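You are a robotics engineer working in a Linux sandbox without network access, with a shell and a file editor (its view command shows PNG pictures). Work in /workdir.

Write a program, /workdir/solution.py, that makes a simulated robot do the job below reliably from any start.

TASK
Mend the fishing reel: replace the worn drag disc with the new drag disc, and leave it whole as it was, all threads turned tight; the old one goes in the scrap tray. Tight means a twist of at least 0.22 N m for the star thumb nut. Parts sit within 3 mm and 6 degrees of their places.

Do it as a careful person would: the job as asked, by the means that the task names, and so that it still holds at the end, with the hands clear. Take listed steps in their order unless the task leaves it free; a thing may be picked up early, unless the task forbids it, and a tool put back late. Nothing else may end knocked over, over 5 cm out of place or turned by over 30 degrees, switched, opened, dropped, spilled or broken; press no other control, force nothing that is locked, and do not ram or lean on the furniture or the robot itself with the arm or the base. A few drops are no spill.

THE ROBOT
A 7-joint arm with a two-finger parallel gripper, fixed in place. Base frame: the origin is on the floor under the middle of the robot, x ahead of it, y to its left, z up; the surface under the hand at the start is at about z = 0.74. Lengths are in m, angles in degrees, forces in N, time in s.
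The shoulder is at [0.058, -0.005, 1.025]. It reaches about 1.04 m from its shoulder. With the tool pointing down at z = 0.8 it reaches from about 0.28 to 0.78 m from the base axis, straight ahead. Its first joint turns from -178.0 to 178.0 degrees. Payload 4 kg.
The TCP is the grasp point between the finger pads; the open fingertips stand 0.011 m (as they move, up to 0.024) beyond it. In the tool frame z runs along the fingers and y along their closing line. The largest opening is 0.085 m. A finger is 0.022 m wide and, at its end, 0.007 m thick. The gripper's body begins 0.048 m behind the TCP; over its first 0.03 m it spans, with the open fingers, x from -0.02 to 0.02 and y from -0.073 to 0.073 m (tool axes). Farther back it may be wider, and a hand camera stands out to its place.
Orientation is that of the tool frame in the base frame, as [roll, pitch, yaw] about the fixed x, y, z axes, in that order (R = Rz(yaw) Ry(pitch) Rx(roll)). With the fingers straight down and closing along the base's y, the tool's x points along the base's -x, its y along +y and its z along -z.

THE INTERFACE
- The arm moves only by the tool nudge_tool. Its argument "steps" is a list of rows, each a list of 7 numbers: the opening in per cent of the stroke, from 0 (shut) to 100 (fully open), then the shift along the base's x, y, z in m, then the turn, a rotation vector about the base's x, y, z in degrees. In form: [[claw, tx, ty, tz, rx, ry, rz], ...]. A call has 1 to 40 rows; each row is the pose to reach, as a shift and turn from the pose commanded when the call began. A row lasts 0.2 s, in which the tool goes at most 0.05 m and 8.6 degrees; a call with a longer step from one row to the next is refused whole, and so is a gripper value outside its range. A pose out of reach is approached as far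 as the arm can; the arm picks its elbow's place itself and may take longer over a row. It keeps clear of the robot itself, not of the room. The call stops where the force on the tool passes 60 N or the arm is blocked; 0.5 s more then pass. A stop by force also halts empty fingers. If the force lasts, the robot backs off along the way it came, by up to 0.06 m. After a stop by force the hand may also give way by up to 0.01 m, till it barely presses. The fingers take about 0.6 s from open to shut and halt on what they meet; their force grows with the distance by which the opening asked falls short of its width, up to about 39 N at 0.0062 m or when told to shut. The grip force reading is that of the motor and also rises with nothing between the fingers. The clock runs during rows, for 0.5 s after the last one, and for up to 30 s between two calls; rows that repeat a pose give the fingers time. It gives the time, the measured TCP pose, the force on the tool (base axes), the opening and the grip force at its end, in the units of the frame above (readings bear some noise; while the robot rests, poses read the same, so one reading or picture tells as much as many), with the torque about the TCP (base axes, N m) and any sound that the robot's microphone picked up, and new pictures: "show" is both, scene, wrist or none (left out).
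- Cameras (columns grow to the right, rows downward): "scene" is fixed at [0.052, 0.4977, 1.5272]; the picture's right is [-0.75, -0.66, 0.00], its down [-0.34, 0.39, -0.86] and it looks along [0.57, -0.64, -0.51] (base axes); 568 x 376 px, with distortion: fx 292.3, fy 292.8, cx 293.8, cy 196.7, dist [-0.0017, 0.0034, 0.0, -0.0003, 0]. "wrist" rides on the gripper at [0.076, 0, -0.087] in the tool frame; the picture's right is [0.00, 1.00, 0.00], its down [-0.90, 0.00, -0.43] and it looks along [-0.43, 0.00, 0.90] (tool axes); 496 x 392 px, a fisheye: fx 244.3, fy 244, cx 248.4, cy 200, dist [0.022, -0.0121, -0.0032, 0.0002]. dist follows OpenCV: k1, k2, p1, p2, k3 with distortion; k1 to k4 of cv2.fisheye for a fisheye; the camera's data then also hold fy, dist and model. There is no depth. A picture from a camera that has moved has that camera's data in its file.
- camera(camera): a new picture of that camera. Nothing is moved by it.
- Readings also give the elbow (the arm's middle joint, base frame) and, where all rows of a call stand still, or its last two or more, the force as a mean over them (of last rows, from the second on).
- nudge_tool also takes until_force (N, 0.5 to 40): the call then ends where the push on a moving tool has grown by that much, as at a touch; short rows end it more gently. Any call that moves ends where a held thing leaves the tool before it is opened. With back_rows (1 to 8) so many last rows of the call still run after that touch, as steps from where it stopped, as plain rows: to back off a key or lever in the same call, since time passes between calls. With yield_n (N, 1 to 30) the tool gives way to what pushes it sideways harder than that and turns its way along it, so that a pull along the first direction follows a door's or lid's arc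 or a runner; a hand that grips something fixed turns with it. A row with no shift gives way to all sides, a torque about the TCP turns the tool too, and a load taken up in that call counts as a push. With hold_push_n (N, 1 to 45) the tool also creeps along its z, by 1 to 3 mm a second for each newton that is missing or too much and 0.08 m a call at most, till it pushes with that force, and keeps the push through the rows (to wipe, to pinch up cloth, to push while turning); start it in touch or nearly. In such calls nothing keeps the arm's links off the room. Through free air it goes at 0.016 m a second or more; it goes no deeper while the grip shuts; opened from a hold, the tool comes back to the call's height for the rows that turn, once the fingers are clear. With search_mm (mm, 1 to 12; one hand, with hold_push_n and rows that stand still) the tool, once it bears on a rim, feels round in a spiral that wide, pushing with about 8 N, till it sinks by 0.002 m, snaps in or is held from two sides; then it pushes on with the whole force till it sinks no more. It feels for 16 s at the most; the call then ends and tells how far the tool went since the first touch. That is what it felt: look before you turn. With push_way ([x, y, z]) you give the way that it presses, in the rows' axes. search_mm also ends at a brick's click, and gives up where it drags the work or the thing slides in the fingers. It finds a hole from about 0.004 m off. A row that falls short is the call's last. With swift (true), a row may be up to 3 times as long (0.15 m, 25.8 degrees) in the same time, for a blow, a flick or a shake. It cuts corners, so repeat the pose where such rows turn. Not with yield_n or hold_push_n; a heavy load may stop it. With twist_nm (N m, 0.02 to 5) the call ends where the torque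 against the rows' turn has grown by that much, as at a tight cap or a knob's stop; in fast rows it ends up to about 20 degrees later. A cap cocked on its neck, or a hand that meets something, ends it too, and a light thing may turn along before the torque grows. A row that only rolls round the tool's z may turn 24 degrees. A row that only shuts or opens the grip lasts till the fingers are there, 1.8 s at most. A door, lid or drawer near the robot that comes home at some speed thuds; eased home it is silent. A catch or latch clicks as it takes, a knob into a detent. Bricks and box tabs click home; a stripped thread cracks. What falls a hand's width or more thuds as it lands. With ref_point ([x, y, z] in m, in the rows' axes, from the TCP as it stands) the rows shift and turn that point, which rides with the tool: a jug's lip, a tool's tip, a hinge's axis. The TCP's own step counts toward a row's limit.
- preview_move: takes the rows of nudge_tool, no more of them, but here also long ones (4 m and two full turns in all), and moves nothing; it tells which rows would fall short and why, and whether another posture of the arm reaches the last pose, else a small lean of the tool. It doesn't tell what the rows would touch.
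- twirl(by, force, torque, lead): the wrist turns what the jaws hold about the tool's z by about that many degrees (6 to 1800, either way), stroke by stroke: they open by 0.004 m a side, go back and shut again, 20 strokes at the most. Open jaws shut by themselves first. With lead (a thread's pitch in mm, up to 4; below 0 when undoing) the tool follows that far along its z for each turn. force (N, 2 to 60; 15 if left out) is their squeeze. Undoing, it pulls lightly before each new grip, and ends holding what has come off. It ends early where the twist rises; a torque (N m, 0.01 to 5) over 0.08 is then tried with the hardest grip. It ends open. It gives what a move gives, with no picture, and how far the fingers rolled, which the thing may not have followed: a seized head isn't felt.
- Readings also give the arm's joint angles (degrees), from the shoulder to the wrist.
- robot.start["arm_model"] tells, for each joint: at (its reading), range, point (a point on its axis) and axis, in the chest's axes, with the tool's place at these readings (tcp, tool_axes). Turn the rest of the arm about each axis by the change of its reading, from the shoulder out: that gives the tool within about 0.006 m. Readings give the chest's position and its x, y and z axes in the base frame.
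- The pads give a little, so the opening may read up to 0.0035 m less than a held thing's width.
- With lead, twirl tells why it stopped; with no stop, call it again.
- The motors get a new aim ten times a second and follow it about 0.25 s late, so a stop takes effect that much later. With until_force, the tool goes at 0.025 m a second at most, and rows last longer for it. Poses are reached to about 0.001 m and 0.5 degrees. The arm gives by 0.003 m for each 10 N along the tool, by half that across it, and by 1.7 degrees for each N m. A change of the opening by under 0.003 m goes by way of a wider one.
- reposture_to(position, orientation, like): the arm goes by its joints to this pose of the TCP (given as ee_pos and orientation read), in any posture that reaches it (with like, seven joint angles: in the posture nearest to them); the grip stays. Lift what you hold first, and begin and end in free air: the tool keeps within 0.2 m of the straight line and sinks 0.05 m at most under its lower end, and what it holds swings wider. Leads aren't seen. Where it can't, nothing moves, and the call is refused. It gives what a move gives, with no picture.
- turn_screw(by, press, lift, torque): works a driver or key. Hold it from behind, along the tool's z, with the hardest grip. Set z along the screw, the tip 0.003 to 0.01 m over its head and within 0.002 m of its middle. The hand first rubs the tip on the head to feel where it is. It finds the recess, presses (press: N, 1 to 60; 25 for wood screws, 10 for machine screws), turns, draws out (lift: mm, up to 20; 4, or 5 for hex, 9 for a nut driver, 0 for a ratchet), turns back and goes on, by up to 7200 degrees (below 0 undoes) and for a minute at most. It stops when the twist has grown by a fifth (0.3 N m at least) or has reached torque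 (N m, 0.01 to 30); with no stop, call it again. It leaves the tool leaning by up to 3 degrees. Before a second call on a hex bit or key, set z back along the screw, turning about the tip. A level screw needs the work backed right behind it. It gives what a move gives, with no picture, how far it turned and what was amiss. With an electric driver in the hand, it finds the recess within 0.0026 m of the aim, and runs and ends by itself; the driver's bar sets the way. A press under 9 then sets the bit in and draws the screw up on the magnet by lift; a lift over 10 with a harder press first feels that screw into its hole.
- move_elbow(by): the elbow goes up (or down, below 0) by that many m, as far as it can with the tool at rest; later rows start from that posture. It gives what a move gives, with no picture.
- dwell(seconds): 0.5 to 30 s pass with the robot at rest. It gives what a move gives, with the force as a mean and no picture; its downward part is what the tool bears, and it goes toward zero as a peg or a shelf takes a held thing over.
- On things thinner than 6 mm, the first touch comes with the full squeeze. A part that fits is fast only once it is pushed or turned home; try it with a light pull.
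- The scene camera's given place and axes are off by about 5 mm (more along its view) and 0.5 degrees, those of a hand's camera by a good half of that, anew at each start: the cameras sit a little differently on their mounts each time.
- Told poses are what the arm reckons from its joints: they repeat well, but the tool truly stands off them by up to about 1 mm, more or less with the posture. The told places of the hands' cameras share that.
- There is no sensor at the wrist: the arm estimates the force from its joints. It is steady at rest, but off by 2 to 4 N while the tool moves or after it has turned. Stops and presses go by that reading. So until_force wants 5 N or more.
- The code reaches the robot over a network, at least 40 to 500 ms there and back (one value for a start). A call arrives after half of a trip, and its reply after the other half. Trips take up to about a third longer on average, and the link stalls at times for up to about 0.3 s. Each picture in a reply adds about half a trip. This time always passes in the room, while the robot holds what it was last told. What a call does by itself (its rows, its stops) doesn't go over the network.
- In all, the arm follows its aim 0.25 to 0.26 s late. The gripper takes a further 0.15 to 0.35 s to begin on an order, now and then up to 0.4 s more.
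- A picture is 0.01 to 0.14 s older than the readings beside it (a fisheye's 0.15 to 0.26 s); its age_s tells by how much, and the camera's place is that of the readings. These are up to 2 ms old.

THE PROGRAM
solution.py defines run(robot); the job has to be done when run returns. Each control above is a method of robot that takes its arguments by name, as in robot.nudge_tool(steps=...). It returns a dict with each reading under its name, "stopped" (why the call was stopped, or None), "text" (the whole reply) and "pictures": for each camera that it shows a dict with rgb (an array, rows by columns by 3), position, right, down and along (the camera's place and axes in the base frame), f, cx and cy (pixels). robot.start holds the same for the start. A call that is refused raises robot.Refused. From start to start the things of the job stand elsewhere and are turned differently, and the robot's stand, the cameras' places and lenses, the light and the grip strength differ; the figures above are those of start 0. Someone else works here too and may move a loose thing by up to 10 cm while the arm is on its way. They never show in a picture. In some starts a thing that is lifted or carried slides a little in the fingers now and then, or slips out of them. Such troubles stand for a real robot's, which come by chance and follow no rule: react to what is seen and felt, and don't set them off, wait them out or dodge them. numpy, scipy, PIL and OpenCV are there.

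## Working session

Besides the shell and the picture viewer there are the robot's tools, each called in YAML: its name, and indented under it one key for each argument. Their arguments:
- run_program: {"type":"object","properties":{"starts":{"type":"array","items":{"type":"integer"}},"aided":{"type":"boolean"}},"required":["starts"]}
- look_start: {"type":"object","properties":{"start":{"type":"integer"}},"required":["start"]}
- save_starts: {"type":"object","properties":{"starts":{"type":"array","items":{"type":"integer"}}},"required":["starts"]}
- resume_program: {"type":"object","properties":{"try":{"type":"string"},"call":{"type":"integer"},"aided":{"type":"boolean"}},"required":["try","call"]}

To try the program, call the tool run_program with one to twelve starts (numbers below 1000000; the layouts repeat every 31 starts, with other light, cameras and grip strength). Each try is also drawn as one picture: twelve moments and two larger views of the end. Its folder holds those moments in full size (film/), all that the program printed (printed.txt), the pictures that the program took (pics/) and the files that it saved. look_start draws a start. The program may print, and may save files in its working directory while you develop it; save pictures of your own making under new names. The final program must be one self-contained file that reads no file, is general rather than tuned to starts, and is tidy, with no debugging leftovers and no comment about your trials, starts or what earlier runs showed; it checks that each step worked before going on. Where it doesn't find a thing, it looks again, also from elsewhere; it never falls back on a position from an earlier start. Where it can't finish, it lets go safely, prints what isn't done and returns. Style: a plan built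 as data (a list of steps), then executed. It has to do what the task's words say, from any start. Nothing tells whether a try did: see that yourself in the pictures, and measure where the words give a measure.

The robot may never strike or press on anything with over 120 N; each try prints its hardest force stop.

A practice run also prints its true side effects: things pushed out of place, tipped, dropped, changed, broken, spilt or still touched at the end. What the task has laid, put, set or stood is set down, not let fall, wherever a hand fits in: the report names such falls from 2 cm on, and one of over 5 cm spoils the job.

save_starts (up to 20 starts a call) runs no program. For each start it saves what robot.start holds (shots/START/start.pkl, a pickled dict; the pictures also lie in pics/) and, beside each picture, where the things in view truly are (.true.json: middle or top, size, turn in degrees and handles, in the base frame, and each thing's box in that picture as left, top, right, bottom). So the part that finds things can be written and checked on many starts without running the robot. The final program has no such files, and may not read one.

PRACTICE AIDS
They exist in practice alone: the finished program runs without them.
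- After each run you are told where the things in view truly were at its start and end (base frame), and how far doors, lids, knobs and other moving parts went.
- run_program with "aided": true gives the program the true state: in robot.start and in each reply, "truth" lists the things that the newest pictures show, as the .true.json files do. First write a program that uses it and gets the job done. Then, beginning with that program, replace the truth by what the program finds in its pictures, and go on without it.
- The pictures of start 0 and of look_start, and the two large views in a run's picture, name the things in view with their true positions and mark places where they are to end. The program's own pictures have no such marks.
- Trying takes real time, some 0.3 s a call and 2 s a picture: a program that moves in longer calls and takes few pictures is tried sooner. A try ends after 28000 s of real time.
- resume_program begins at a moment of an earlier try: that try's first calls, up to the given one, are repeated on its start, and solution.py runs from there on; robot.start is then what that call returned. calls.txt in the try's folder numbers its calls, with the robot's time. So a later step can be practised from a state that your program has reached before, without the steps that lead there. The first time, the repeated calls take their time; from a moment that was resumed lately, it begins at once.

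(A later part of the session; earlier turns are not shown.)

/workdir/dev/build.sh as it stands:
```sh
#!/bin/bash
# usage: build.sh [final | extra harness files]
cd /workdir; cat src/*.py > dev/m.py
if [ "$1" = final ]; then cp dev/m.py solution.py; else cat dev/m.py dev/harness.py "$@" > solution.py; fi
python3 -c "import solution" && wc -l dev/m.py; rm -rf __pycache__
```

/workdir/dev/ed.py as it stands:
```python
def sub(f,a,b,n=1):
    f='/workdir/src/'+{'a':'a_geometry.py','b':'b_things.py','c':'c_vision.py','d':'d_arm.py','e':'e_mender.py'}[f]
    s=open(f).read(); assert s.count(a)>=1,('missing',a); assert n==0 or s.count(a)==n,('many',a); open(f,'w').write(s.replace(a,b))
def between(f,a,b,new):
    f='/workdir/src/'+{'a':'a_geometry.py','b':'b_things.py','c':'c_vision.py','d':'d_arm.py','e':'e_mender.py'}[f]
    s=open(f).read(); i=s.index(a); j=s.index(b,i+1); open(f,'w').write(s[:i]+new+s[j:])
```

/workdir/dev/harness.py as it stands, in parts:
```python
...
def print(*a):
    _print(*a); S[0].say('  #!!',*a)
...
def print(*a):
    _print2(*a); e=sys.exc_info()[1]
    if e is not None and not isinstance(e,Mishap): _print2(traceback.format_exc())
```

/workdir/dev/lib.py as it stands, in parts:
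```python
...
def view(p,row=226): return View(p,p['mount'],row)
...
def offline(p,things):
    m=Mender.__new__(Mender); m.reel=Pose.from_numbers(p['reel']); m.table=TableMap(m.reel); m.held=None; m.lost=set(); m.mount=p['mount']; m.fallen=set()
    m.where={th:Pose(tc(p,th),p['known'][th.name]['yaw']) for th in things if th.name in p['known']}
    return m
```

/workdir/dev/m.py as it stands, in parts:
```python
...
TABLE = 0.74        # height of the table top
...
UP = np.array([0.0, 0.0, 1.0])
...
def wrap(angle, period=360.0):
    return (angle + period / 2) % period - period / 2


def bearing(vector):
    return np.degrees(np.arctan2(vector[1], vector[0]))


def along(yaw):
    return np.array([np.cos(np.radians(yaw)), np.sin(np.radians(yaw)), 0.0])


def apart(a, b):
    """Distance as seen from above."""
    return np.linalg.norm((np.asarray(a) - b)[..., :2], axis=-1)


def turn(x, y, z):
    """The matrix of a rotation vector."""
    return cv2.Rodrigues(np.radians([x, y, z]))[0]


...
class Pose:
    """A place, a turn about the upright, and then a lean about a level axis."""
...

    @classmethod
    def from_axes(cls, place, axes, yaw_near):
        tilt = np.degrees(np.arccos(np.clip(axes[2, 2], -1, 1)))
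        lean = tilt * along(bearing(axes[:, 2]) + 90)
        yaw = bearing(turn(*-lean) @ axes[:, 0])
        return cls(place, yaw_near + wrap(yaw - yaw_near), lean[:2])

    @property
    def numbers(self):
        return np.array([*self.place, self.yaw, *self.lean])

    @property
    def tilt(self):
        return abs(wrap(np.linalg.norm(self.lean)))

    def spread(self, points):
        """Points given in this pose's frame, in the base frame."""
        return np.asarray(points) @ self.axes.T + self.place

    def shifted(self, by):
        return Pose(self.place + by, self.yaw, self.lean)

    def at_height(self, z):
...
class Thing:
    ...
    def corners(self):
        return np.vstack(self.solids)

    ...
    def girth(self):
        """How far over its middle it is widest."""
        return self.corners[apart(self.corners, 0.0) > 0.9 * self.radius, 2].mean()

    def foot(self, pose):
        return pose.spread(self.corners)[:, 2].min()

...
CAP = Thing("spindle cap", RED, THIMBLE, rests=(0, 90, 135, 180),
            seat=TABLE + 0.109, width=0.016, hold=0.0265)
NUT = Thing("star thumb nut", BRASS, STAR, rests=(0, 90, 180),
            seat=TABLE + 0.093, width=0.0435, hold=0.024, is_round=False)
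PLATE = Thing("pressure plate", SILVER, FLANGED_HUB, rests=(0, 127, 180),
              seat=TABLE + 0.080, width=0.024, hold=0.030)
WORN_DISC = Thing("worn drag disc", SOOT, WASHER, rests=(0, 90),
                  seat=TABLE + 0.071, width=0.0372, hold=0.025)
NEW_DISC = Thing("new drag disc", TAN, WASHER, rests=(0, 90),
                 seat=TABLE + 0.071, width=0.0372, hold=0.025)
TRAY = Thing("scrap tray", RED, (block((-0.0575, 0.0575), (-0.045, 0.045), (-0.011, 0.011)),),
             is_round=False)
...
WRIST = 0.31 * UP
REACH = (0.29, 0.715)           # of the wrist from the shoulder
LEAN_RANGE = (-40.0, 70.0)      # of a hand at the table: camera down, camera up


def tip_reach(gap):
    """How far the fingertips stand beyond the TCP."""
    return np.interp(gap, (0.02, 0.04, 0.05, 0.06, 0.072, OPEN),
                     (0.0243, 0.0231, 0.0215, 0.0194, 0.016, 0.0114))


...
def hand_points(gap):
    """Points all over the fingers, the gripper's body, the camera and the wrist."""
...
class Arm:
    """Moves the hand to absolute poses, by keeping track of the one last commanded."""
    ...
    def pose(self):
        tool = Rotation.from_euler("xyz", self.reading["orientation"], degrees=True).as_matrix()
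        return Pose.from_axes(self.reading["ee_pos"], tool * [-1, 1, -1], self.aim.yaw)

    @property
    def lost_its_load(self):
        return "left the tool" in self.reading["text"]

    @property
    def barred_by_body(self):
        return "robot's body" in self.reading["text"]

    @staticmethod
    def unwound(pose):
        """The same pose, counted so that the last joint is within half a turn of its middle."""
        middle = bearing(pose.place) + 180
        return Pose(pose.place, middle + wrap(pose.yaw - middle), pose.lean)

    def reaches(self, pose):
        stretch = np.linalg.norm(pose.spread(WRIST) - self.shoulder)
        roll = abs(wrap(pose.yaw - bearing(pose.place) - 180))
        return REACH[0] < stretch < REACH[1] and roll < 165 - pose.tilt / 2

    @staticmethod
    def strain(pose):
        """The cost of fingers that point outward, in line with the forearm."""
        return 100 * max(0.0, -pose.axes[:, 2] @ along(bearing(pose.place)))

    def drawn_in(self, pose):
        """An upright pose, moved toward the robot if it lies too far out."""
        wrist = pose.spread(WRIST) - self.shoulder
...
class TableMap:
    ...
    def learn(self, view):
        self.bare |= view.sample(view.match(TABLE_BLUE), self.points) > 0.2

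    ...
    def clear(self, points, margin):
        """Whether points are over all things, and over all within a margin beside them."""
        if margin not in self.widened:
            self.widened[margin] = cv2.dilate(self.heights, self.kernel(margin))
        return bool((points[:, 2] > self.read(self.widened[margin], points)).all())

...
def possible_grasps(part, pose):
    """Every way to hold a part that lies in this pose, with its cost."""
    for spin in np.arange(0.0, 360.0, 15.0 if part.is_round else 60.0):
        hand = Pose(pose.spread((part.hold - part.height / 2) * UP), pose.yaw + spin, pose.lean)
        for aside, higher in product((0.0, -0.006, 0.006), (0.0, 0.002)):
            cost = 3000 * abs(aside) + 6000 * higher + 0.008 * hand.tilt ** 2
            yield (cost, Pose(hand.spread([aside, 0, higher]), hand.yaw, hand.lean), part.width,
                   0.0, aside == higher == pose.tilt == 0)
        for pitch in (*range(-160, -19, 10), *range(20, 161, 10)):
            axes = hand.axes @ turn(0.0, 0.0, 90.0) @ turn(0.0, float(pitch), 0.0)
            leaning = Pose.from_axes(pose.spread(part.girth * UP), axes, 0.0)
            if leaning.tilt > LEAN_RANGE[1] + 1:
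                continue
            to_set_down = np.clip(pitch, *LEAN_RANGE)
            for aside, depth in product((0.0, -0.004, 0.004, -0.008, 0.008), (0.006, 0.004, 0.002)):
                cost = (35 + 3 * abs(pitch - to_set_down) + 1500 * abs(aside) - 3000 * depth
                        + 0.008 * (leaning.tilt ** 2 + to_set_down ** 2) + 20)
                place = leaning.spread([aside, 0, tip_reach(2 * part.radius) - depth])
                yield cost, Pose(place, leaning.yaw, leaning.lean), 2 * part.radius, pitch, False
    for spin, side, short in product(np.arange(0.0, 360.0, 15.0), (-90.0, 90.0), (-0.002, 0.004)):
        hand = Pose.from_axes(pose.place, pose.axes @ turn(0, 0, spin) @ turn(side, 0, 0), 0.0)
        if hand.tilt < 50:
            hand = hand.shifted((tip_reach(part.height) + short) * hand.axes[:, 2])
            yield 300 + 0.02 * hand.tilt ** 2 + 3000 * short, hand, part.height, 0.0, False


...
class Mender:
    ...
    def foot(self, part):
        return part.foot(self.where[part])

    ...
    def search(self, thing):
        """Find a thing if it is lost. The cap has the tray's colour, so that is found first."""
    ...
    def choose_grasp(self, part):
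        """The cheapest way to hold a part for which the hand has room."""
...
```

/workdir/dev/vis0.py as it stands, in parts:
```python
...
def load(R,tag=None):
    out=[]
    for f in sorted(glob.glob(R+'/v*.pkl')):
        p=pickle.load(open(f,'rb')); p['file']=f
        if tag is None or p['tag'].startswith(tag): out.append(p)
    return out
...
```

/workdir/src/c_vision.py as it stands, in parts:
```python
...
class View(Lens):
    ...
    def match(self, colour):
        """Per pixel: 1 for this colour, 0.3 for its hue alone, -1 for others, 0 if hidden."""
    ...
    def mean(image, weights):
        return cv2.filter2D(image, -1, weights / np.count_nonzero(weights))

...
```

```bash
cd /workdir && for s in 2 5; do echo == $s; grep "  # \|#!!\|set_down>feel" runs/040_start$s/log.txt | sed -n '/TWIST/,$p' | grep -v "sighted\|scrap\|bore" | cut -c1-140; done; echo; grep "  # \|#!!\|set_down>feel" runs/040_start5/log.txt | sed -n '/DROP new/,/TWIST/p' | cut -c1-140
```

```text
== 2
  #!! TWIST [0.52, 0.44, 0.42] 0.63 0.71 0.0436 0.833 True
  # confirm d=1.2 star thumb nut at [592.74 339.49 839.  ] tilt 0 err [-1.26 -0.51  0.  ] true tilt 0 dyaw 0
  # grasp spindle cap [486.54 291.43 770.52 255.96 -32.22  -8.12] pitch 60 False 0.008
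  # closed spindle cap pulled [-0.05 -0.11  0.4 ] 0.0156
  #!! DROP spindle cap 15 -11
  #!! Trouble in the step 'put the spindle cap back and press it home': the spindle cap slipped out of the fingers
  # found spindle cap at [372.11 394.49 747.97] tilt 90 err [-0.89 -0.51 -0.03] true tilt 90 dyaw -25
  # grasp spindle cap [379.11 400.36 766.09 220.   -25.71  30.64] pitch 50 False 0.016
  #!! Trouble in the step 'put the spindle cap back and press it home': the arm did not arrive (out of reach)
  # grasp spindle cap [375.78 397.56 767.13 220.   -25.71  30.64] pitch 50 False 0.016
  #!! Trouble in the step 'put the spindle cap back and press it home': the arm did not arrive (out of reach)
  # grasp spindle cap [373.16 395.37 767.82 220.   -19.28  22.98] pitch 60 False 0.016
  # closed spindle cap pulled [ 0.42  0.04 -0.03] 0.0161
583 set_down>feel [0.5001, 0.2313, 0.7653] [-179.8, -59.7, 144.6] F [0.5, 1.5, 1.6] T 0.31 g 0.0156 j -6 84 -40 48 -2 96 129 ['stopped in ro
  # found spindle cap at [470.25 237.75 748.  ] tilt 90 err [ 0.25 -0.25 -0.  ] true tilt 86 dyaw 27
  # grasp spindle cap [468.02 236.94 769.58 200.    10.26 -28.19] pitch -60 False 0.016
  # closed spindle cap pulled [-0.59  0.11 -0.55] 0.0161
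616 set_down>feel [0.4492, 0.2945, 0.7657] [179.9, 40.1, 95.0] F [1.6, -1.2, 0.9] T -0.11 g 0.0161 j 51 64 -4 66 29 83 29 ['stopped in row 1
  # found spindle cap at [453.   303.38 747.5 ] tilt 180 err [-1.   -0.62  0.  ] true tilt 180 dyaw 24
  # grasp spindle cap [453.   309.01 767.51 270.   -40.     0.  ] pitch 140 False 0.016
  # closed spindle cap pulled [0.26 0.6  0.29] 0.0156
652 set_down>feel [0.4452, 0.2951, 0.7606] [-179.9, -69.6, -75.0] F [-0.9, 1.7, 0.1] T 0.01 g 0.0156 j 75 86 38 50 11 98 -131 ['stopped in r
  # found spindle cap at [461.12 251.   749.74] tilt 135 err [-0.88  0.    0.24] true tilt 135 dyaw 3
  # grasp spindle cap [457.87 259.94 771.77 290.   -42.29 -15.39] pitch 90 False 0.016
  # closed spindle cap pulled [0.13 0.05 0.2 ] 0.0156
691 set_down>feel [0.4434, 0.2974, 0.7602] [-180.0, -69.4, -69.7] F [0.5, -0.3, 1.0] T 0.05 g 0.0156 j 78 85 38 56 12 92 -130 ['stopped in r
  # found spindle cap at [445.   309.88 747.5 ] tilt 180 err [-1.   -1.12  0.  ] true tilt 180 dyaw 3
  #!! Trouble in the step 'put the spindle cap back and press it home': the spindle cap does not stay upright
  # grasp spindle cap [446.46 315.32 767.51 255.   -38.64  10.35] pitch 140 False 0.016
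  # closed spindle cap pulled [0.51 0.19 0.34] 0.0161
727 set_down>feel [0.4292, 0.2737, 0.7609] [179.9, -69.7, 119.9] F [-1.8, 0.8, 3.0] T -0.19 g 0.0161 j -26 88 -54 86 -4 57 120 ['stopped in 
  # found spindle cap at [411.12 313.75 747.5 ] tilt 180 err [-0.88 -0.25  0.  ] true tilt 180 dyaw -13
  # grasp spindle cap [418.19 320.81 766.47 225.   -28.28  28.28] pitch 140 False 0.016
  # closed spindle cap pulled [-0.45 -0.05  0.68] 0.0161
763 set_down>feel [0.4455, 0.2962, 0.7611] [-180.0, -69.9, -75.1] F [-0.1, -1.9, 1.4] T 0.16 g 0.0161 j 75 87 40 49 9 99 -130 ['stopped in r
  # found spindle cap at [454.75 253.25 747.5 ] tilt 180 err [-0.25 -0.75  0.  ] true tilt 180 dyaw -5
  # grasp spindle cap [453.29 258.69 767.51 285.   -38.64 -10.35] pitch 140 False 0.016
  # closed spindle cap pulled [-0.14  0.16  0.1 ] 0.0156
794 set_down>feel [0.4466, 0.2948, 0.7606] [-179.9, -69.6, -75.0] F [0.5, 0.8, 3.5] T -0.18 g 0.0156 j 74 86 35 49 14 98 -132 ['stopped in r
  # found spindle cap at [437.87 224.75 748.  ] tilt 90 err [-0.13 -0.25 -0.  ] true tilt 90 dyaw 28
  # grasp spindle cap [441.79 229.42 767.07 230.   -15.32  12.86] pitch 70 False 0.016
  # closed spindle cap pulled [-0.56 -0.07  0.13] 0.0161
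835 set_down>feel [0.4333, 0.3103, 0.7608] [-179.8, -69.6, -84.9] F [-0.7, 3.1, -0.9] T 0.28 g 0.0161 j 68 91 34 32 10 114 -134 ['stopped in
  #!! Trouble in the step 'put the spindle cap back and press it home': the arm did not arrive (out of reach)
  #!! Trouble in the step 'put the spindle cap back and press it home': the arm did not arrive (out of reach)
  # found spindle cap at [434.12 292.5  747.5 ] tilt 0 err [-0.88 -0.5   0.  ] true tilt 0 dyaw 25
  # grasp spindle cap [434.12 292.5  766.5   90.     0.     0.  ] pitch 0.0 True 0.016
  # confirm d=0.8 spindle cap at [434.25 293.25 747.5 ] tilt 0 err [-0.75  0.25  0.  ] true tilt 0 dyaw 25
  # grasp spindle cap [434.25 293.25 766.5   90.     0.     0.  ] pitch 0.0 True 0.016
  # confirm d=0.5 spindle cap at [434.25 293.75 747.5 ] tilt 0 err [-0.75  0.75  0.  ] true tilt 0 dyaw 25
  # closed spindle cap pulled [-0.15  0.15 -0.  ] 0.0156
  # confirm d=0.4 spindle cap at [593.59 339.15 856.5 ] tilt 0 err [-0.41 -0.85 -0.  ] true tilt 0 dyaw 26
  # confirm d=0.9 spindle cap at [593.47 339.9  856.5 ] tilt 0 err [-0.53 -0.1  -0.  ] true tilt 0 dyaw 26
  # confirm d=1.0 worn drag disc at [627.15 181.71 748.5 ] tilt 0 err [-0.85  0.71  0.  ] true tilt 0 dyaw -28
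  #!! cpu 75 calls 885 clock 1663.0
== 5
  #!! TWIST [0.57, 0.33, 0.58] 0.75 0.94 0.0437 0.833 True
  # confirm d=1.0 star thumb nut at [558.37 444.25 839.  ] tilt 0 err [ 0.37 -1.75  0.  ] true tilt 0 dyaw -1
  # grasp spindle cap [469.87 350.47 766.47 315.   -28.28 -28.28] pitch 140 False 0.016
  # closed spindle cap pulled [-0.23 -0.46 -0.16] 0.016
677 set_down>feel [0.4169, 0.3837, 0.7605] [-180.0, -69.5, -59.6] F [-1.6, 1.3, 3.4] T 0.14 g 0.016 j 88 93 58 44 -4 97 -118 ['stopped in ro
  # found spindle cap at [438.63 348.25 747.5 ] tilt 180 err [-0.37 -0.75  0.  ] true tilt 180 dyaw -10
  # grasp spindle cap [433.63 356.9  766.47 300.   -34.64 -20.  ] pitch 140 False 0.016
  # closed spindle cap pulled [ 0.07  0.41 -0.28] 0.016
707 set_down>feel [0.4165, 0.3836, 0.7613] [-180.0, -69.9, -59.9] F [-0.7, 1.9, 1.2] T 0.04 g 0.016 j 86 91 49 43 5 98 -123 ['stopped in row
  # found spindle cap at [430.13 346.   747.5 ] tilt 180 err [ 0.13 -1.    0.  ] true tilt 180 dyaw -27
  # grasp spindle cap [425.13 354.65 766.47 300.   -34.64 -20.  ] pitch 140 False 0.016
  # closed spindle cap pulled [ 0.08 -0.02 -0.16] 0.016
737 set_down>feel [0.4166, 0.3838, 0.7605] [180.0, -69.5, -59.6] F [-1.0, -0.5, 0.5] T 0.05 g 0.016 j 84 88 41 44 12 97 -126 ['stopped in ro
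  # found spindle cap at [448.63 330.25 747.96] tilt 90 err [-0.37 -0.75  0.46] true tilt 90 dyaw 27
  # grasp spindle cap [448.63 336.34 767.03 270.   -20.    -0.  ] pitch 70 False 0.016
  # closed spindle cap pulled [ 0.22  0.17 -0.11] 0.016
775 set_down>feel [0.4173, 0.3823, 0.7605] [180.0, -69.6, -59.7] F [-1.8, 0.2, 2.5] T 0.06 g 0.016 j 82 87 33 44 19 98 -130 ['stopped in row
  # found spindle cap at [431.13 367.75 747.5 ] tilt 0 err [ 0.13 -1.25  0.  ] true tilt 0 dyaw -13
  #!! Trouble in the step 'put the spindle cap back and press it home': the spindle cap does not stay upright
  # grasp spindle cap [431.13 367.75 766.5   90.     0.     0.  ] pitch 0.0 True 0.016
  # confirm d=0.5 spindle cap at [431.5 368.  747.5] tilt 0 err [ 0.5 -1.   0. ] true tilt 0 dyaw -13
  # grasp spindle cap [431.5 368.  766.5  90.    0.    0. ] pitch 0.0 True 0.016
  # confirm d=1.2 spindle cap at [430.63 368.87 747.5 ] tilt 0 err [-0.37 -0.13  0.  ] true tilt 0 dyaw -13
  # closed spindle cap pulled [-0.3 -0.1 -0.4] 0.0156
  # confirm d=2.1 spindle cap at [557.45 443.37 856.5 ] tilt 0 err [-0.55 -2.63 -0.  ] true tilt 0 dyaw -14
  # confirm d=1.8 spindle cap at [557.45 443.87 856.5 ] tilt 0 err [-0.55 -2.13 -0.  ] true tilt 0 dyaw -14
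  # confirm d=0.5 worn drag disc at [555.09 249.88 748.5 ] tilt 0 err [-0.91 -1.12  0.  ] true tilt 0 dyaw 29
  #!! cpu 82 calls 823 clock 1462.2

  #!! DROP new drag disc 70 49
  #!! Trouble in the step 'put the new drag disc on': the new drag disc slipped out of the fingers
  # found new drag disc at [566.48 369.56 773.83] tilt 11 err [-0.52 -1.44  4.33] true tilt 0 dyaw -15
  # grasp new drag disc [570.27 370.99 793.93 275.56  -4.    10.67] pitch 0.0 False 0.016
  #!! Trouble in the step 'put the new drag disc on': the fingers missed the new drag disc
  # found new drag disc at [549.98 369.19 773.17] tilt 9 err [-0.02 -1.81  3.67] true tilt 0 dyaw 19
  # grasp new drag disc [552.08 365.37 794.08  86.99  -6.     6.67] pitch 0.0 False 0.016
  #!! Trouble in the step 'put the new drag disc on': the fingers missed the new drag disc
  # found new drag disc at [525.98 371.81 758.93] tilt 71 err [-1.02 -2.19  0.43] true tilt 68 dyaw -30
  # grasp new drag disc [522.27 357.78 776.43 212.68  28.08   8.73] pitch -60 False 0.016
  # closed new drag disc pulled [-0.28 -0.53  0.44] 0.0369
452 set_down>feel [0.3665, 0.3404, 0.7668] [179.8, 40.1, 62.7] F [1.6, -1.0, 0.7] T -0.03 g 0.0365 j 57 69 12 56 -2 96 14 ['stopped in row 2
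  # found new drag disc at [361.75 332.   744.5 ] tilt 0 err [-0.25 -1.    0.  ] true tilt 0 dyaw -21
  # grasp new drag disc [361.75 332.   765.    77.68   0.     0.  ] pitch 0.0 True 0.016
  # confirm d=0.5 new drag disc at [362.25 332.   744.5 ] tilt 0 err [ 0.25 -1.    0.  ] true tilt 0 dyaw -21
  # grasp new drag disc [362.25 332.   765.    77.68   0.     0.  ] pitch 0.0 True 0.016
  # confirm d=1.5 new drag disc at [361.88 333.5  744.5 ] tilt 0 err [-0.12  0.5   0.  ] true tilt 0 dyaw -21
  # closed new drag disc pulled [ 0.42 -0.06  0.1 ] 0.0376
  # sighted [558.88 444.89 740.  ] 45.2 [-0.12 -1.11] mount [-0.5  -2.86 -1.72 -0.02 -0.44  0.06 -0.09]
  # confirm d=1.3 new drag disc at [558.25 443.76 815.5 ] tilt 0 err [ 0.25 -1.24 -0.  ] true tilt 0 dyaw 23
  # grasp pressure plate [415.25 416.98 770.   225.23   0.     0.  ] pitch 0.0 True 0.016
  # confirm d=0.6 pressure plate at [415.13 417.61 746.5 ] tilt 0 err [-0.87 -0.39  0.  ] true tilt 0 dyaw 25
  # grasp pressure plate [415.13 417.61 770.   225.23   0.     0.  ] pitch 0.0 True 0.016
  # confirm d=1.1 pressure plate at [415.   416.48 746.5 ] tilt 0 err [-1.   -1.52  0.  ] true tilt 0 dyaw 25
  # closed pressure plate pulled [ 0.09 -0.65  0.2 ] 0.0228
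  # sighted [558.65 444.62 740.  ] 45.2 [-0.35 -1.38] mount [-0.5  -2.86 -1.72 -0.02 -0.44  0.06 -0.09]
  # confirm d=0.4 pressure plate at [558.65 444.25 826.5 ] tilt 0 err [ 0.65 -1.75 -0.  ] true tilt 0 dyaw 24
  # grasp star thumb nut [405.48 213.45 758.39 308.77  54.58  43.83] pitch -110 False 0.016
  #!! Trouble in the step 'put the star thumb nut back and turn it tight': the fingers missed the star thumb nut
  # found star thumb nut at [388.12 231.16 746.  ] tilt 180 err [ 0.12 -0.84  0.  ] true tilt 180 dyaw 0
  # grasp star thumb nut [384.14 246.8  758.39 104.27 -67.84 -17.25] pitch -110 False 0.016
528 set_down>feel [0.4083, 0.399, 0.7758] [-179.9, 40.2, -45.7] F [2.5, 2.1, 3.0] T 0.35 g 0.0433 j 38 58 18 85 -58 71 -35 ['stopped in row 
  # found star thumb nut at [410.   396.88 746.  ] tilt 0 err [ 0.   -1.13  0.  ] true tilt 0 dyaw 0
  # grasp star thumb nut [410.   396.88 764.   134.27   0.     0.  ] pitch 0.0 True 0.016
  # confirm d=0.3 star thumb nut at [410.25 397.   746.  ] tilt 0 err [ 0.25 -1.    0.  ] true tilt 0 dyaw 0
  # grasp star thumb nut [410.25 397.   764.   133.77   0.     0.  ] pitch 0.0 True 0.016
  # confirm d=1.3 star thumb nut at [409.12 397.62 746.  ] tilt 0 err [-0.88 -0.38  0.  ] true tilt 0 dyaw 0
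  #!! Trouble in the step 'put the star thumb nut back and turn it tight': the fingers missed the star thumb nut
  # found star thumb nut at [379.5  440.62 746.  ] tilt 0 err [-0.5  -1.38  0.  ] true tilt 0 dyaw 1
  # grasp star thumb nut [379.5  440.62 764.   253.77   0.     0.  ] pitch 0.0 True 0.016
  # confirm d=0.8 star thumb nut at [379.87 441.37 746.  ] tilt 0 err [-0.13 -0.63  0.  ] true tilt 0 dyaw 1
  # grasp star thumb nut [379.87 441.37 764.   253.77   0.     0.  ] pitch 0.0 True 0.016
  # confirm d=1.8 star thumb nut at [379.5  439.62 746.  ] tilt 0 err [-0.5  -2.38  0.  ] true tilt 0 dyaw 1
  # sighted [558.99 445.   740.  ] 45.2 [-0.01 -1.  ] mount [-0.5  -2.86 -1.72 -0.02 -0.44  0.06 -0.09]
  # confirm d=0.4 star thumb nut at [558.62 445.   846.  ] tilt 0 err [ 0.62 -1.    0.  ] true tilt 0 dyaw 1
  #!! TWIST [0.57, 0.33, 0.58] 0.75 0.94 0.0437 0.833 True
```

```bash
cd /workdir && cat > dev/t46.py <<'E'
from lib import *
import re
d=pickle.load(open('shots/2/start.pkl','rb')); am=d['arm_model']; P=np.array(am['point'])+d['chest position']; print(P*1000, np.linalg.norm(P[3]-P[1]),np.linalg.norm(P[5]-P[3]),np.linalg.norm(np.array(am['tcp'])+d['chest position']-P[5]))
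sh=np.array([0.06,0,1.025]); U,F=0.421,0.314
def bend(p):
    w=p.spread(WRIST)-sh; s=np.linalg.norm(w); a=np.arccos(np.clip((F*F+s*s-U*U)/(2*F*s),-1,1))
    fore=turn(*(np.degrees(a)*along(bearing(w)+90)))@w/s
    return np.degrees(np.arccos(-fore@p.axes[:,2]))
R=[]
for f in glob.glob('runs/0[34]*/log.txt'):
    for l in open(f):
        k=re.match(r'\d+ \S+ \[(.*?)\] \[(.*?)\].* j ([-\d ]+)',l)
        if not k: continue
        pos,o=(np.array(eval(k.group(i))) for i in(1,2)); j=[int(x) for x in k.group(3).split()]
        if abs(j[5])<95: continue
        p=Pose.from_axes(pos,Rotation.from_euler('xyz',o,degrees=True).as_matrix()*[-1,1,-1],0); R.append([bend(p),j[5],'joint 6' in l,p.tilt])
R=np.array(R)
for lo in range(80,125,3):
    r=R[(R[:,0]>=lo)&(R[:,0]<lo+3)]
    if len(r): print(lo,len(r),'j6',r[:,1].min(),r[:,1].mean().round(),r[:,1].max(),'fail',r[:,2].sum(),'tilted',(r[:,3]>5).sum())
E
python3 dev/t46.py
```

```text
[[  59.9    0.   896.4]
 [  65.2   -0.8 1024.8]
 [  75.2   24.  1233.6]
 [  72.6   50.4 1442.4]
 [  90.1  257.4 1424.5]
 [ 102.   362.3 1415.5]
 [ 101.9  362.1 1248. ]] 0.4207920626627836 0.3144353351644818 0.3095001615508465
80 1 j6 97.0 97.0 97.0 fail 0.0 tilted 0
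83 1 j6 95.0 95.0 95.0 fail 0.0 tilted 0
86 29 j6 95.0 96.0 102.0 fail 0.0 tilted 0
89 82 j6 95.0 96.0 107.0 fail 0.0 tilted 2
92 29 j6 95.0 97.0 102.0 fail 0.0 tilted 1
95 43 j6 95.0 97.0 103.0 fail 0.0 tilted 8
98 34 j6 98.0 101.0 106.0 fail 0.0 tilted 9
101 48 j6 96.0 103.0 108.0 fail 0.0 tilted 12
104 22 j6 96.0 100.0 106.0 fail 0.0 tilted 21
107 23 j6 96.0 103.0 110.0 fail 0.0 tilted 23
110 20 j6 99.0 104.0 113.0 fail 0.0 tilted 20
113 13 j6 103.0 109.0 117.0 fail 0.0 tilted 13
116 15 j6 107.0 115.0 118.0 fail 3.0 tilted 15
119 12 j6 110.0 116.0 118.0 fail 2.0 tilted 12
122 12 j6 117.0 117.0 118.0 fail 6.0 tilted 12
```

```bash
cd /workdir && grep -h "# found" runs/02[3-9]*/log.txt runs/0[34]*/log.txt | grep -v "tray" | python3 -c "
import sys,re
for l in sys.stdin:
    k=re.search(r'tilt (\d+) err \[(.*?)\] true tilt (\d+)',l)
    if not k: continue
    e=[float(x) for x in k.group(2).split()]
    if abs(e[2])>1 or int(k.group(1)) not in(0,90,180,135,127) or (abs(int(k.group(1))-int(k.group(3)))>12 and 'disc' not in l): print(l.rstrip()[:130])
"; grep "# bore\|found spindle" runs/040_start2/log.txt | cut -c1-120; grep -h "# bore" runs/0[234]*/log.txt | awk '{print $3}' | paste - - | tr '\n' ';'
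```

```text
  # found star thumb nut at [554.17 357.78 813.33] tilt 167 err [-0.83 -0.22  5.33] true tilt 0 dyaw -29
  # found new drag disc at [236.04 708.54 744.5 ] tilt 0 err [ 22.04 314.54 -13.5 ] true tilt 90 dyaw 11
  # found star thumb nut at [541.75 423.87 822.17] tilt 110 err [-0.25  0.87 -2.33] true tilt 114 dyaw -24
  # found pressure plate at [180.3  583.49 819.17] tilt 100 err [0.3  0.49 0.17] true tilt 101 dyaw -20
  # found pressure plate at [139.8  556.27 766.5 ] tilt 180 err [-1.2  -0.73 -5.  ] true tilt 0 dyaw 17
  # found pressure plate at [155.45 549.6  753.33] tilt 127 err [-8.55 -1.4  -4.17] true tilt 46 dyaw 4
  # found new drag disc at [532.11 455.63 813.17] tilt 22 err [0.11 0.63 1.67] true tilt 16 dyaw 21
  # found star thumb nut at [567.43 388.93 764.67] tilt 91 err [-0.57  0.93  2.17] true tilt 89 dyaw 12
  # found spindle cap at [573.72 127.26 751.5 ] tilt 0 err [-0.28 -0.74 -0.  ] true tilt 180 dyaw -12
  # found spindle cap at [573.69 127.29 751.5 ] tilt 0 err [-0.31 -0.71 -0.  ] true tilt 180 dyaw -13
  # found spindle cap at [615.   346.45 751.5 ] tilt 0 err [-2.    0.45 -0.  ] true tilt 180 dyaw 7
  # found spindle cap at [612.22 348.53 751.5 ] tilt 0 err [-0.78  0.53 -0.  ] true tilt 180 dyaw 4
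  # found spindle cap at [588.15 354.56 751.5 ] tilt 0 err [-1.85 -0.44 -0.  ] true tilt 180 dyaw 4
  # found pressure plate at [184.32 610.87 752.5 ] tilt 180 err [ 0.32 -0.13  6.  ] true tilt 180 dyaw 28
  # found pressure plate at [183.7  612.37 752.5 ] tilt 180 err [-0.3  -0.63  6.  ] true tilt 180 dyaw 28
  # found pressure plate at [183.57 612.24 752.5 ] tilt 180 err [ 0.57 -0.76  6.  ] true tilt 180 dyaw 28
  # found worn drag disc at [ 22.96 553.37 764.5 ] tilt 0 err [ 1.96  0.37 -5.  ] true tilt 0 dyaw 29
  # found pressure plate at [ 577.46 -108.37  809.5 ] tilt 0 err [-0.54 -1.37  2.  ] true tilt 2 dyaw 10
  # found star thumb nut at [ 585.47 -113.16  812.5 ] tilt 30 err [-0.53 -1.16  0.5 ] true tilt 28 dyaw -3
  # found worn drag disc at [498.28 422.64 807.5 ] tilt 0 err [-1.72  0.64 -4.  ] true tilt 17 dyaw -30
  # found pressure plate at [352.12 518.67 754.5 ] tilt 0 err [-0.88 -0.33  8.  ] true tilt 180 dyaw -27
  # found pressure plate at [351.99 518.42 754.5 ] tilt 0 err [-1.01 -0.58  8.  ] true tilt 180 dyaw -27
  # found pressure plate at [351.87 518.55 754.5 ] tilt 0 err [-1.13 -0.45  8.  ] true tilt 180 dyaw -27
  # found pressure plate at [351.87 518.8  754.5 ] tilt 0 err [-1.13 -0.2   8.  ] true tilt 180 dyaw -27
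  # found pressure plate at [351.99 518.55 754.5 ] tilt 0 err [-1.01 -0.45  8.  ] true tilt 180 dyaw -27
  # found pressure plate at [351.99 518.8  754.5 ] tilt 0 err [-1.01 -0.2   8.  ] true tilt 180 dyaw -27
  # found worn drag disc at [497.42 290.71 760.17] tilt 82 err [-2.58  1.71  2.17] true tilt 90 dyaw -25
  # found star thumb nut at [ 593.2  -152.45  818.5 ] tilt 41 err [0.2  0.55 1.  ] true tilt 35 dyaw 6
  # found spindle cap at [481.43 393.68 749.72] tilt 45 err [-0.57  0.67  1.72] true tilt 90 dyaw 0
  # found pressure plate at [394.61 535.25 746.5 ] tilt 180 err [ 0.61 -1.75 -6.  ] true tilt 20 dyaw 15
  # found pressure plate at [396.74 534.75 758.5 ] tilt 0 err [ 0.74 -1.25  6.5 ] true tilt 20 dyaw 15
  # found spindle cap at [526.31 388.16 769.74] tilt 45 err [ 1.31 -0.84 -2.76] true tilt 0 dyaw -11
  # found new drag disc at [566.48 369.56 773.83] tilt 11 err [-0.52 -1.44  4.33] true tilt 0 dyaw -15
  # found new drag disc at [549.98 369.19 773.17] tilt 9 err [-0.02 -1.81  3.67] true tilt 0 dyaw 19
  # found new drag disc at [525.98 371.81 758.93] tilt 71 err [-1.02 -2.19  0.43] true tilt 68 dyaw -30
  # found new drag disc at [496.79 496.49 807.5 ] tilt 0 err [-0.21  0.49 -3.5 ] true tilt 14 dyaw 9
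  # bore 0.0 [0.17 0.98 0.  ]
  # bore 0.83 [-0.17 -0.98  0.  ]
  # found spindle cap at [491.9  287.06 748.  ] tilt 90 err [-0.1   0.06 -0.  ] true tilt 86 dyaw -30
  # bore 0.68 [-0.77 -0.64 -0.  ]
  # bore -0.07 [ 0.77  0.64 -0.  ]
  # found spindle cap at [372.11 394.49 747.97] tilt 90 err [-0.89 -0.51 -0.03] true tilt 90 dyaw -25
  # bore -0.0 [-0.94 -0.34  0.  ]
  # bore 0.63 [ 0.94  0.34 -0.  ]
  # found spindle cap at [470.25 237.75 748.  ] tilt 90 err [ 0.25 -0.25 -0.  ] true tilt 86 dyaw 27
  # bore 2.97 [-0.  0.  1.]
  # bore 0.4 [-0. -0. -1.]
  # found spindle cap at [453.   303.38 747.5 ] tilt 180 err [-1.   -0.62  0.  ] true tilt 180 dyaw 24
  # bore 2.36 [ 0.24 -0.66  0.71]
  # bore 0.4 [-0.24  0.66 -0.71]
  # found spindle cap at [461.12 251.   749.74] tilt 135 err [-0.88  0.    0.24] true tilt 135 dyaw 3
  # bore 3.07 [-0.  0.  1.]
  # bore 0.4 [-0. -0. -1.]
  # found spindle cap at [445.   309.88 747.5 ] tilt 180 err [-1.   -1.12  0.  ] true tilt 180 dyaw 3
  # bore 3.01 [-0.  0.  1.]
  # bore 0.4 [-0. -0. -1.]
  # found spindle cap at [411.12 313.75 747.5 ] tilt 180 err [-0.88 -0.25  0.  ] true tilt 180 dyaw -13
  # bore 2.75 [-0.  0.  1.]
  # bore 0.4 [-0. -0. -1.]
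  # found spindle cap at [454.75 253.25 747.5 ] tilt 180 err [-0.25 -0.75  0.  ] true tilt 180 dyaw -5
  # bore 0.85 [-0.64 -0.77 -0.  ]
  # bore -0.04 [ 0.64  0.77 -0.  ]
  # found spindle cap at [437.87 224.75 748.  ] tilt 90 err [-0.13 -0.25 -0.  ] true tilt 90 dyaw 28
  # bore -0.02 [-0.  0.  1.]
  # bore 0.4 [-0. -0. -1.]
  # found spindle cap at [434.12 292.5  747.5 ] tilt 0 err [-0.88 -0.5   0.  ] true tilt 0 dyaw 25
0.01	0.4;2.99	0.4;-0.08	1.04;-0.0	0.4;-0.0	0.4;-0.02	0.4;-0.07	1.65;0.0	0.4;-0.14	0.84;2.92	0.4;0.37	0.02;-0.0	0.4;0.4	0.0;0.0	0.4;1.26	-0.0;-0.01	0.4;-0.12	0.6;2.79	0.4;0.03	0.96;-0.01	0.4;-0.01	0.4;0.88	-0.05;2.7	0.4;0.01	0.5;0.02	0.69;-0.01	0.71;-0.01	0.4;-0.02	0.4;-0.01	0.4;-0.01	0.4;-0.01	0.4;2.81	0.4;2.91	0.4;-0.07	0.91;0.4	-0.01;-0.05	0.4;-0.08	0.4;-0.0	0.4;0.4	0.01;-0.01	0.4;-0.06	0.59;2.91	0.4;-0.06	1.12;-0.0	0.4;-0.01	0.4;-0.06	1.04;-0.03	0.4;0.84	-0.16;0.06	0.76;0.6	-0.07;-0.01	0.4;0.4	-0.03;-0.01	0.4;2.74	0.4;0.73	-0.1;-0.01	0.4;-0.02	0.4;-0.02	1.43;-0.01	0.4;-0.01	0.4;0.0	0.4;-0.01	0.4;-0.02	0.4;2.95	0.4;2.92	0.4;2.92	0.4;-0.01	0.67;-0.01	0.4;-0.07	-0.17;1.2	0.05;-0.02	0.4;-0.02	0.4;-0.02	0.4;0.77	-0.1;-0.03	0.99;1.42	-0.09;-0.01	0.4;-0.01	0.4;0.85	0.02;-0.03	0.4;0.02	0.91;-0.37	-0.08;2.7	0.4;-0.08	1.09;-0.0	0.4;0.47	-0.05;-0.02	0.4;0.86	-0.05;0.0	0.4;2.67	0.4;0.06	0.97;-0.01	0.4;0.0	0.83;0.68	-0.07;-0.0	0.63;2.97	0.4;2.36	0.4;3.07	0.4;3.01	0.4;2.75	0.4;0.85	-0.04;-0.02	0.4;-0.03	0.51;-0.45	0.4;1.03	-0.02;-0.01	0.4;-0.25	0.4;2.73	0.4;2.82	0.4;2.8	0.4;1.05	-0.01;-0.0	0.4;-0.0	0.4;
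```

```bash
cd /workdir && cat > dev/p12.py <<'E'
from ed import *
# wrist bend
sub('d','''REACH = (0.29, 0.715)           # of the wrist from the shoulder
''','''UPPER_ARM, FOREARM = 0.421, 0.314
REACH = (0.29, 0.715)           # of the wrist from the shoulder
WRIST_BEND = 114.0              # the most, between forearm and fingers
''')
between('d','    def reaches(self, pose):','    @staticmethod\n    def strain','''    def reaches(self, pose):
        """Whether a pose leaves the elbow and the wrist's joints within their ranges."""
        wrist = pose.spread(WRIST) - self.shoulder
        stretch = np.linalg.norm(wrist)
        roll = abs(wrap(pose.yaw - bearing(pose.place) - 180))
        if not REACH[0] < stretch < REACH[1] or roll > 165 - pose.tilt / 2:
            return False
        dip = np.arccos((FOREARM ** 2 + stretch ** 2 - UPPER_ARM ** 2) / (2 * FOREARM * stretch))
        forearm = turn(*np.degrees(dip) * along(bearing(wrist) + 90)) @ wrist / stretch
        return -forearm @ pose.axes[:, 2] > np.cos(np.radians(WRIST_BEND))

''')
# bands
between('b','    @property\n    def girth(self):','    def foot(self, pose):','''    @property
    def girths(self):
        """Where it can be held at a slant: heights over its middle, with the widths there."""
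        widest = self.corners[apart(self.corners, 0.0) > 0.9 * self.radius, 2].mean()
        hub = [(self.solids[-1][:, 2].mean(), self.width)] if self.width < 1.5 * self.radius else []
        return [(widest, 2 * self.radius), *hub]

''')
between('d','        for pitch in (*range(-160','    for spin, side, short in','''        for pitch, (height, width) in product(PITCHES, part.girths):
            axes = hand.axes @ turn(0.0, 0.0, 90.0) @ turn(0.0, float(pitch), 0.0)
            leaning = Pose.from_axes(pose.spread(height * UP), axes, 0.0)
            if leaning.tilt > LEAN_RANGE[1] + 1 or (width < 2 * part.radius and abs(pitch) > 40):
                continue
            to_set_down = np.clip(pitch, *LEAN_RANGE)
            for aside, depth in product((0.0, -0.004, 0.004, -0.008, 0.008), (0.006, 0.004, 0.002)):
                cost = (55 + 3 * abs(pitch - to_set_down) + 1500 * abs(aside) - 3000 * depth
                        + 0.008 * (leaning.tilt ** 2 + to_set_down ** 2))
                place = leaning.spread([aside, 0, tip_reach(width) - depth])
                yield cost, Pose(place, leaning.yaw, leaning.lean), width, pitch, False
''')
sub('d','''LEAN_RANGE = (-40.0, 70.0)      # of a hand at the table: camera down, camera up
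''','''LEAN_RANGE = (-40.0, 70.0)      # of a hand at the table: camera down, camera up
PITCHES = (*range(-160, -19, 10), *range(20, 161, 10))      # of a hand against a part's axis
''')
E
python3 dev/p12.py; dev/build.sh; cat > dev/t47.py <<'E'
from lib import *
f=sorted(glob.glob('runs/040_start27/v*.pkl')); ps=[pickle.load(open(x,'rb')) for x in f]
p=ps[-1]; m=offline(p,[CAP,NUT,PLATE,WORN_DISC,NEW_DISC,TRAY])
class R: start=pickle.load(open('shots/27/start.pkl','rb'))
m.arm=Arm(R); m.setbacks=0; m.dice=np.random.default_rng(0)
for q in ps[1:]: m.table.learn(view(q,200))
m.drag_clear=lambda p:None
for r in (0.7,0.73,0.75,0.78,0.82):
    m.lost.clear(); m.where[PLATE]=Pose(r*along(55.6)+0.7465*UP)
    try: g=m.choose_grasp(PLATE); print(r,g.hand.numbers*[1e3,1e3,1e3,1,1,1],g.pitch,g.width, (g.hand.spread(hand_points(g.width))[:,2].min()-TABLE)*1000)
    except Mishap as e: print(r,e)
E
python3 dev/t47.py
```

```text
1542 dev/m.py
0.7 [395.48 577.58 770.   360.     0.     0.  ] 0.0 0.024 5.940000000000056
0.73 [417.28 597.48 767.35 315.    14.14  14.14] 20 0.024 0.979007940274168
0.75 [427.16 612.89 767.35 300.    17.32  10.  ] 20 0.024 0.979007940274168
0.78 [442.45 636.96 767.35 285.    19.32   5.18] 20 0.024 0.979007940274168
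0.82 [457.33 673.16 767.35 390.    10.   -17.32] -20 0.024 0.979007940274168
```

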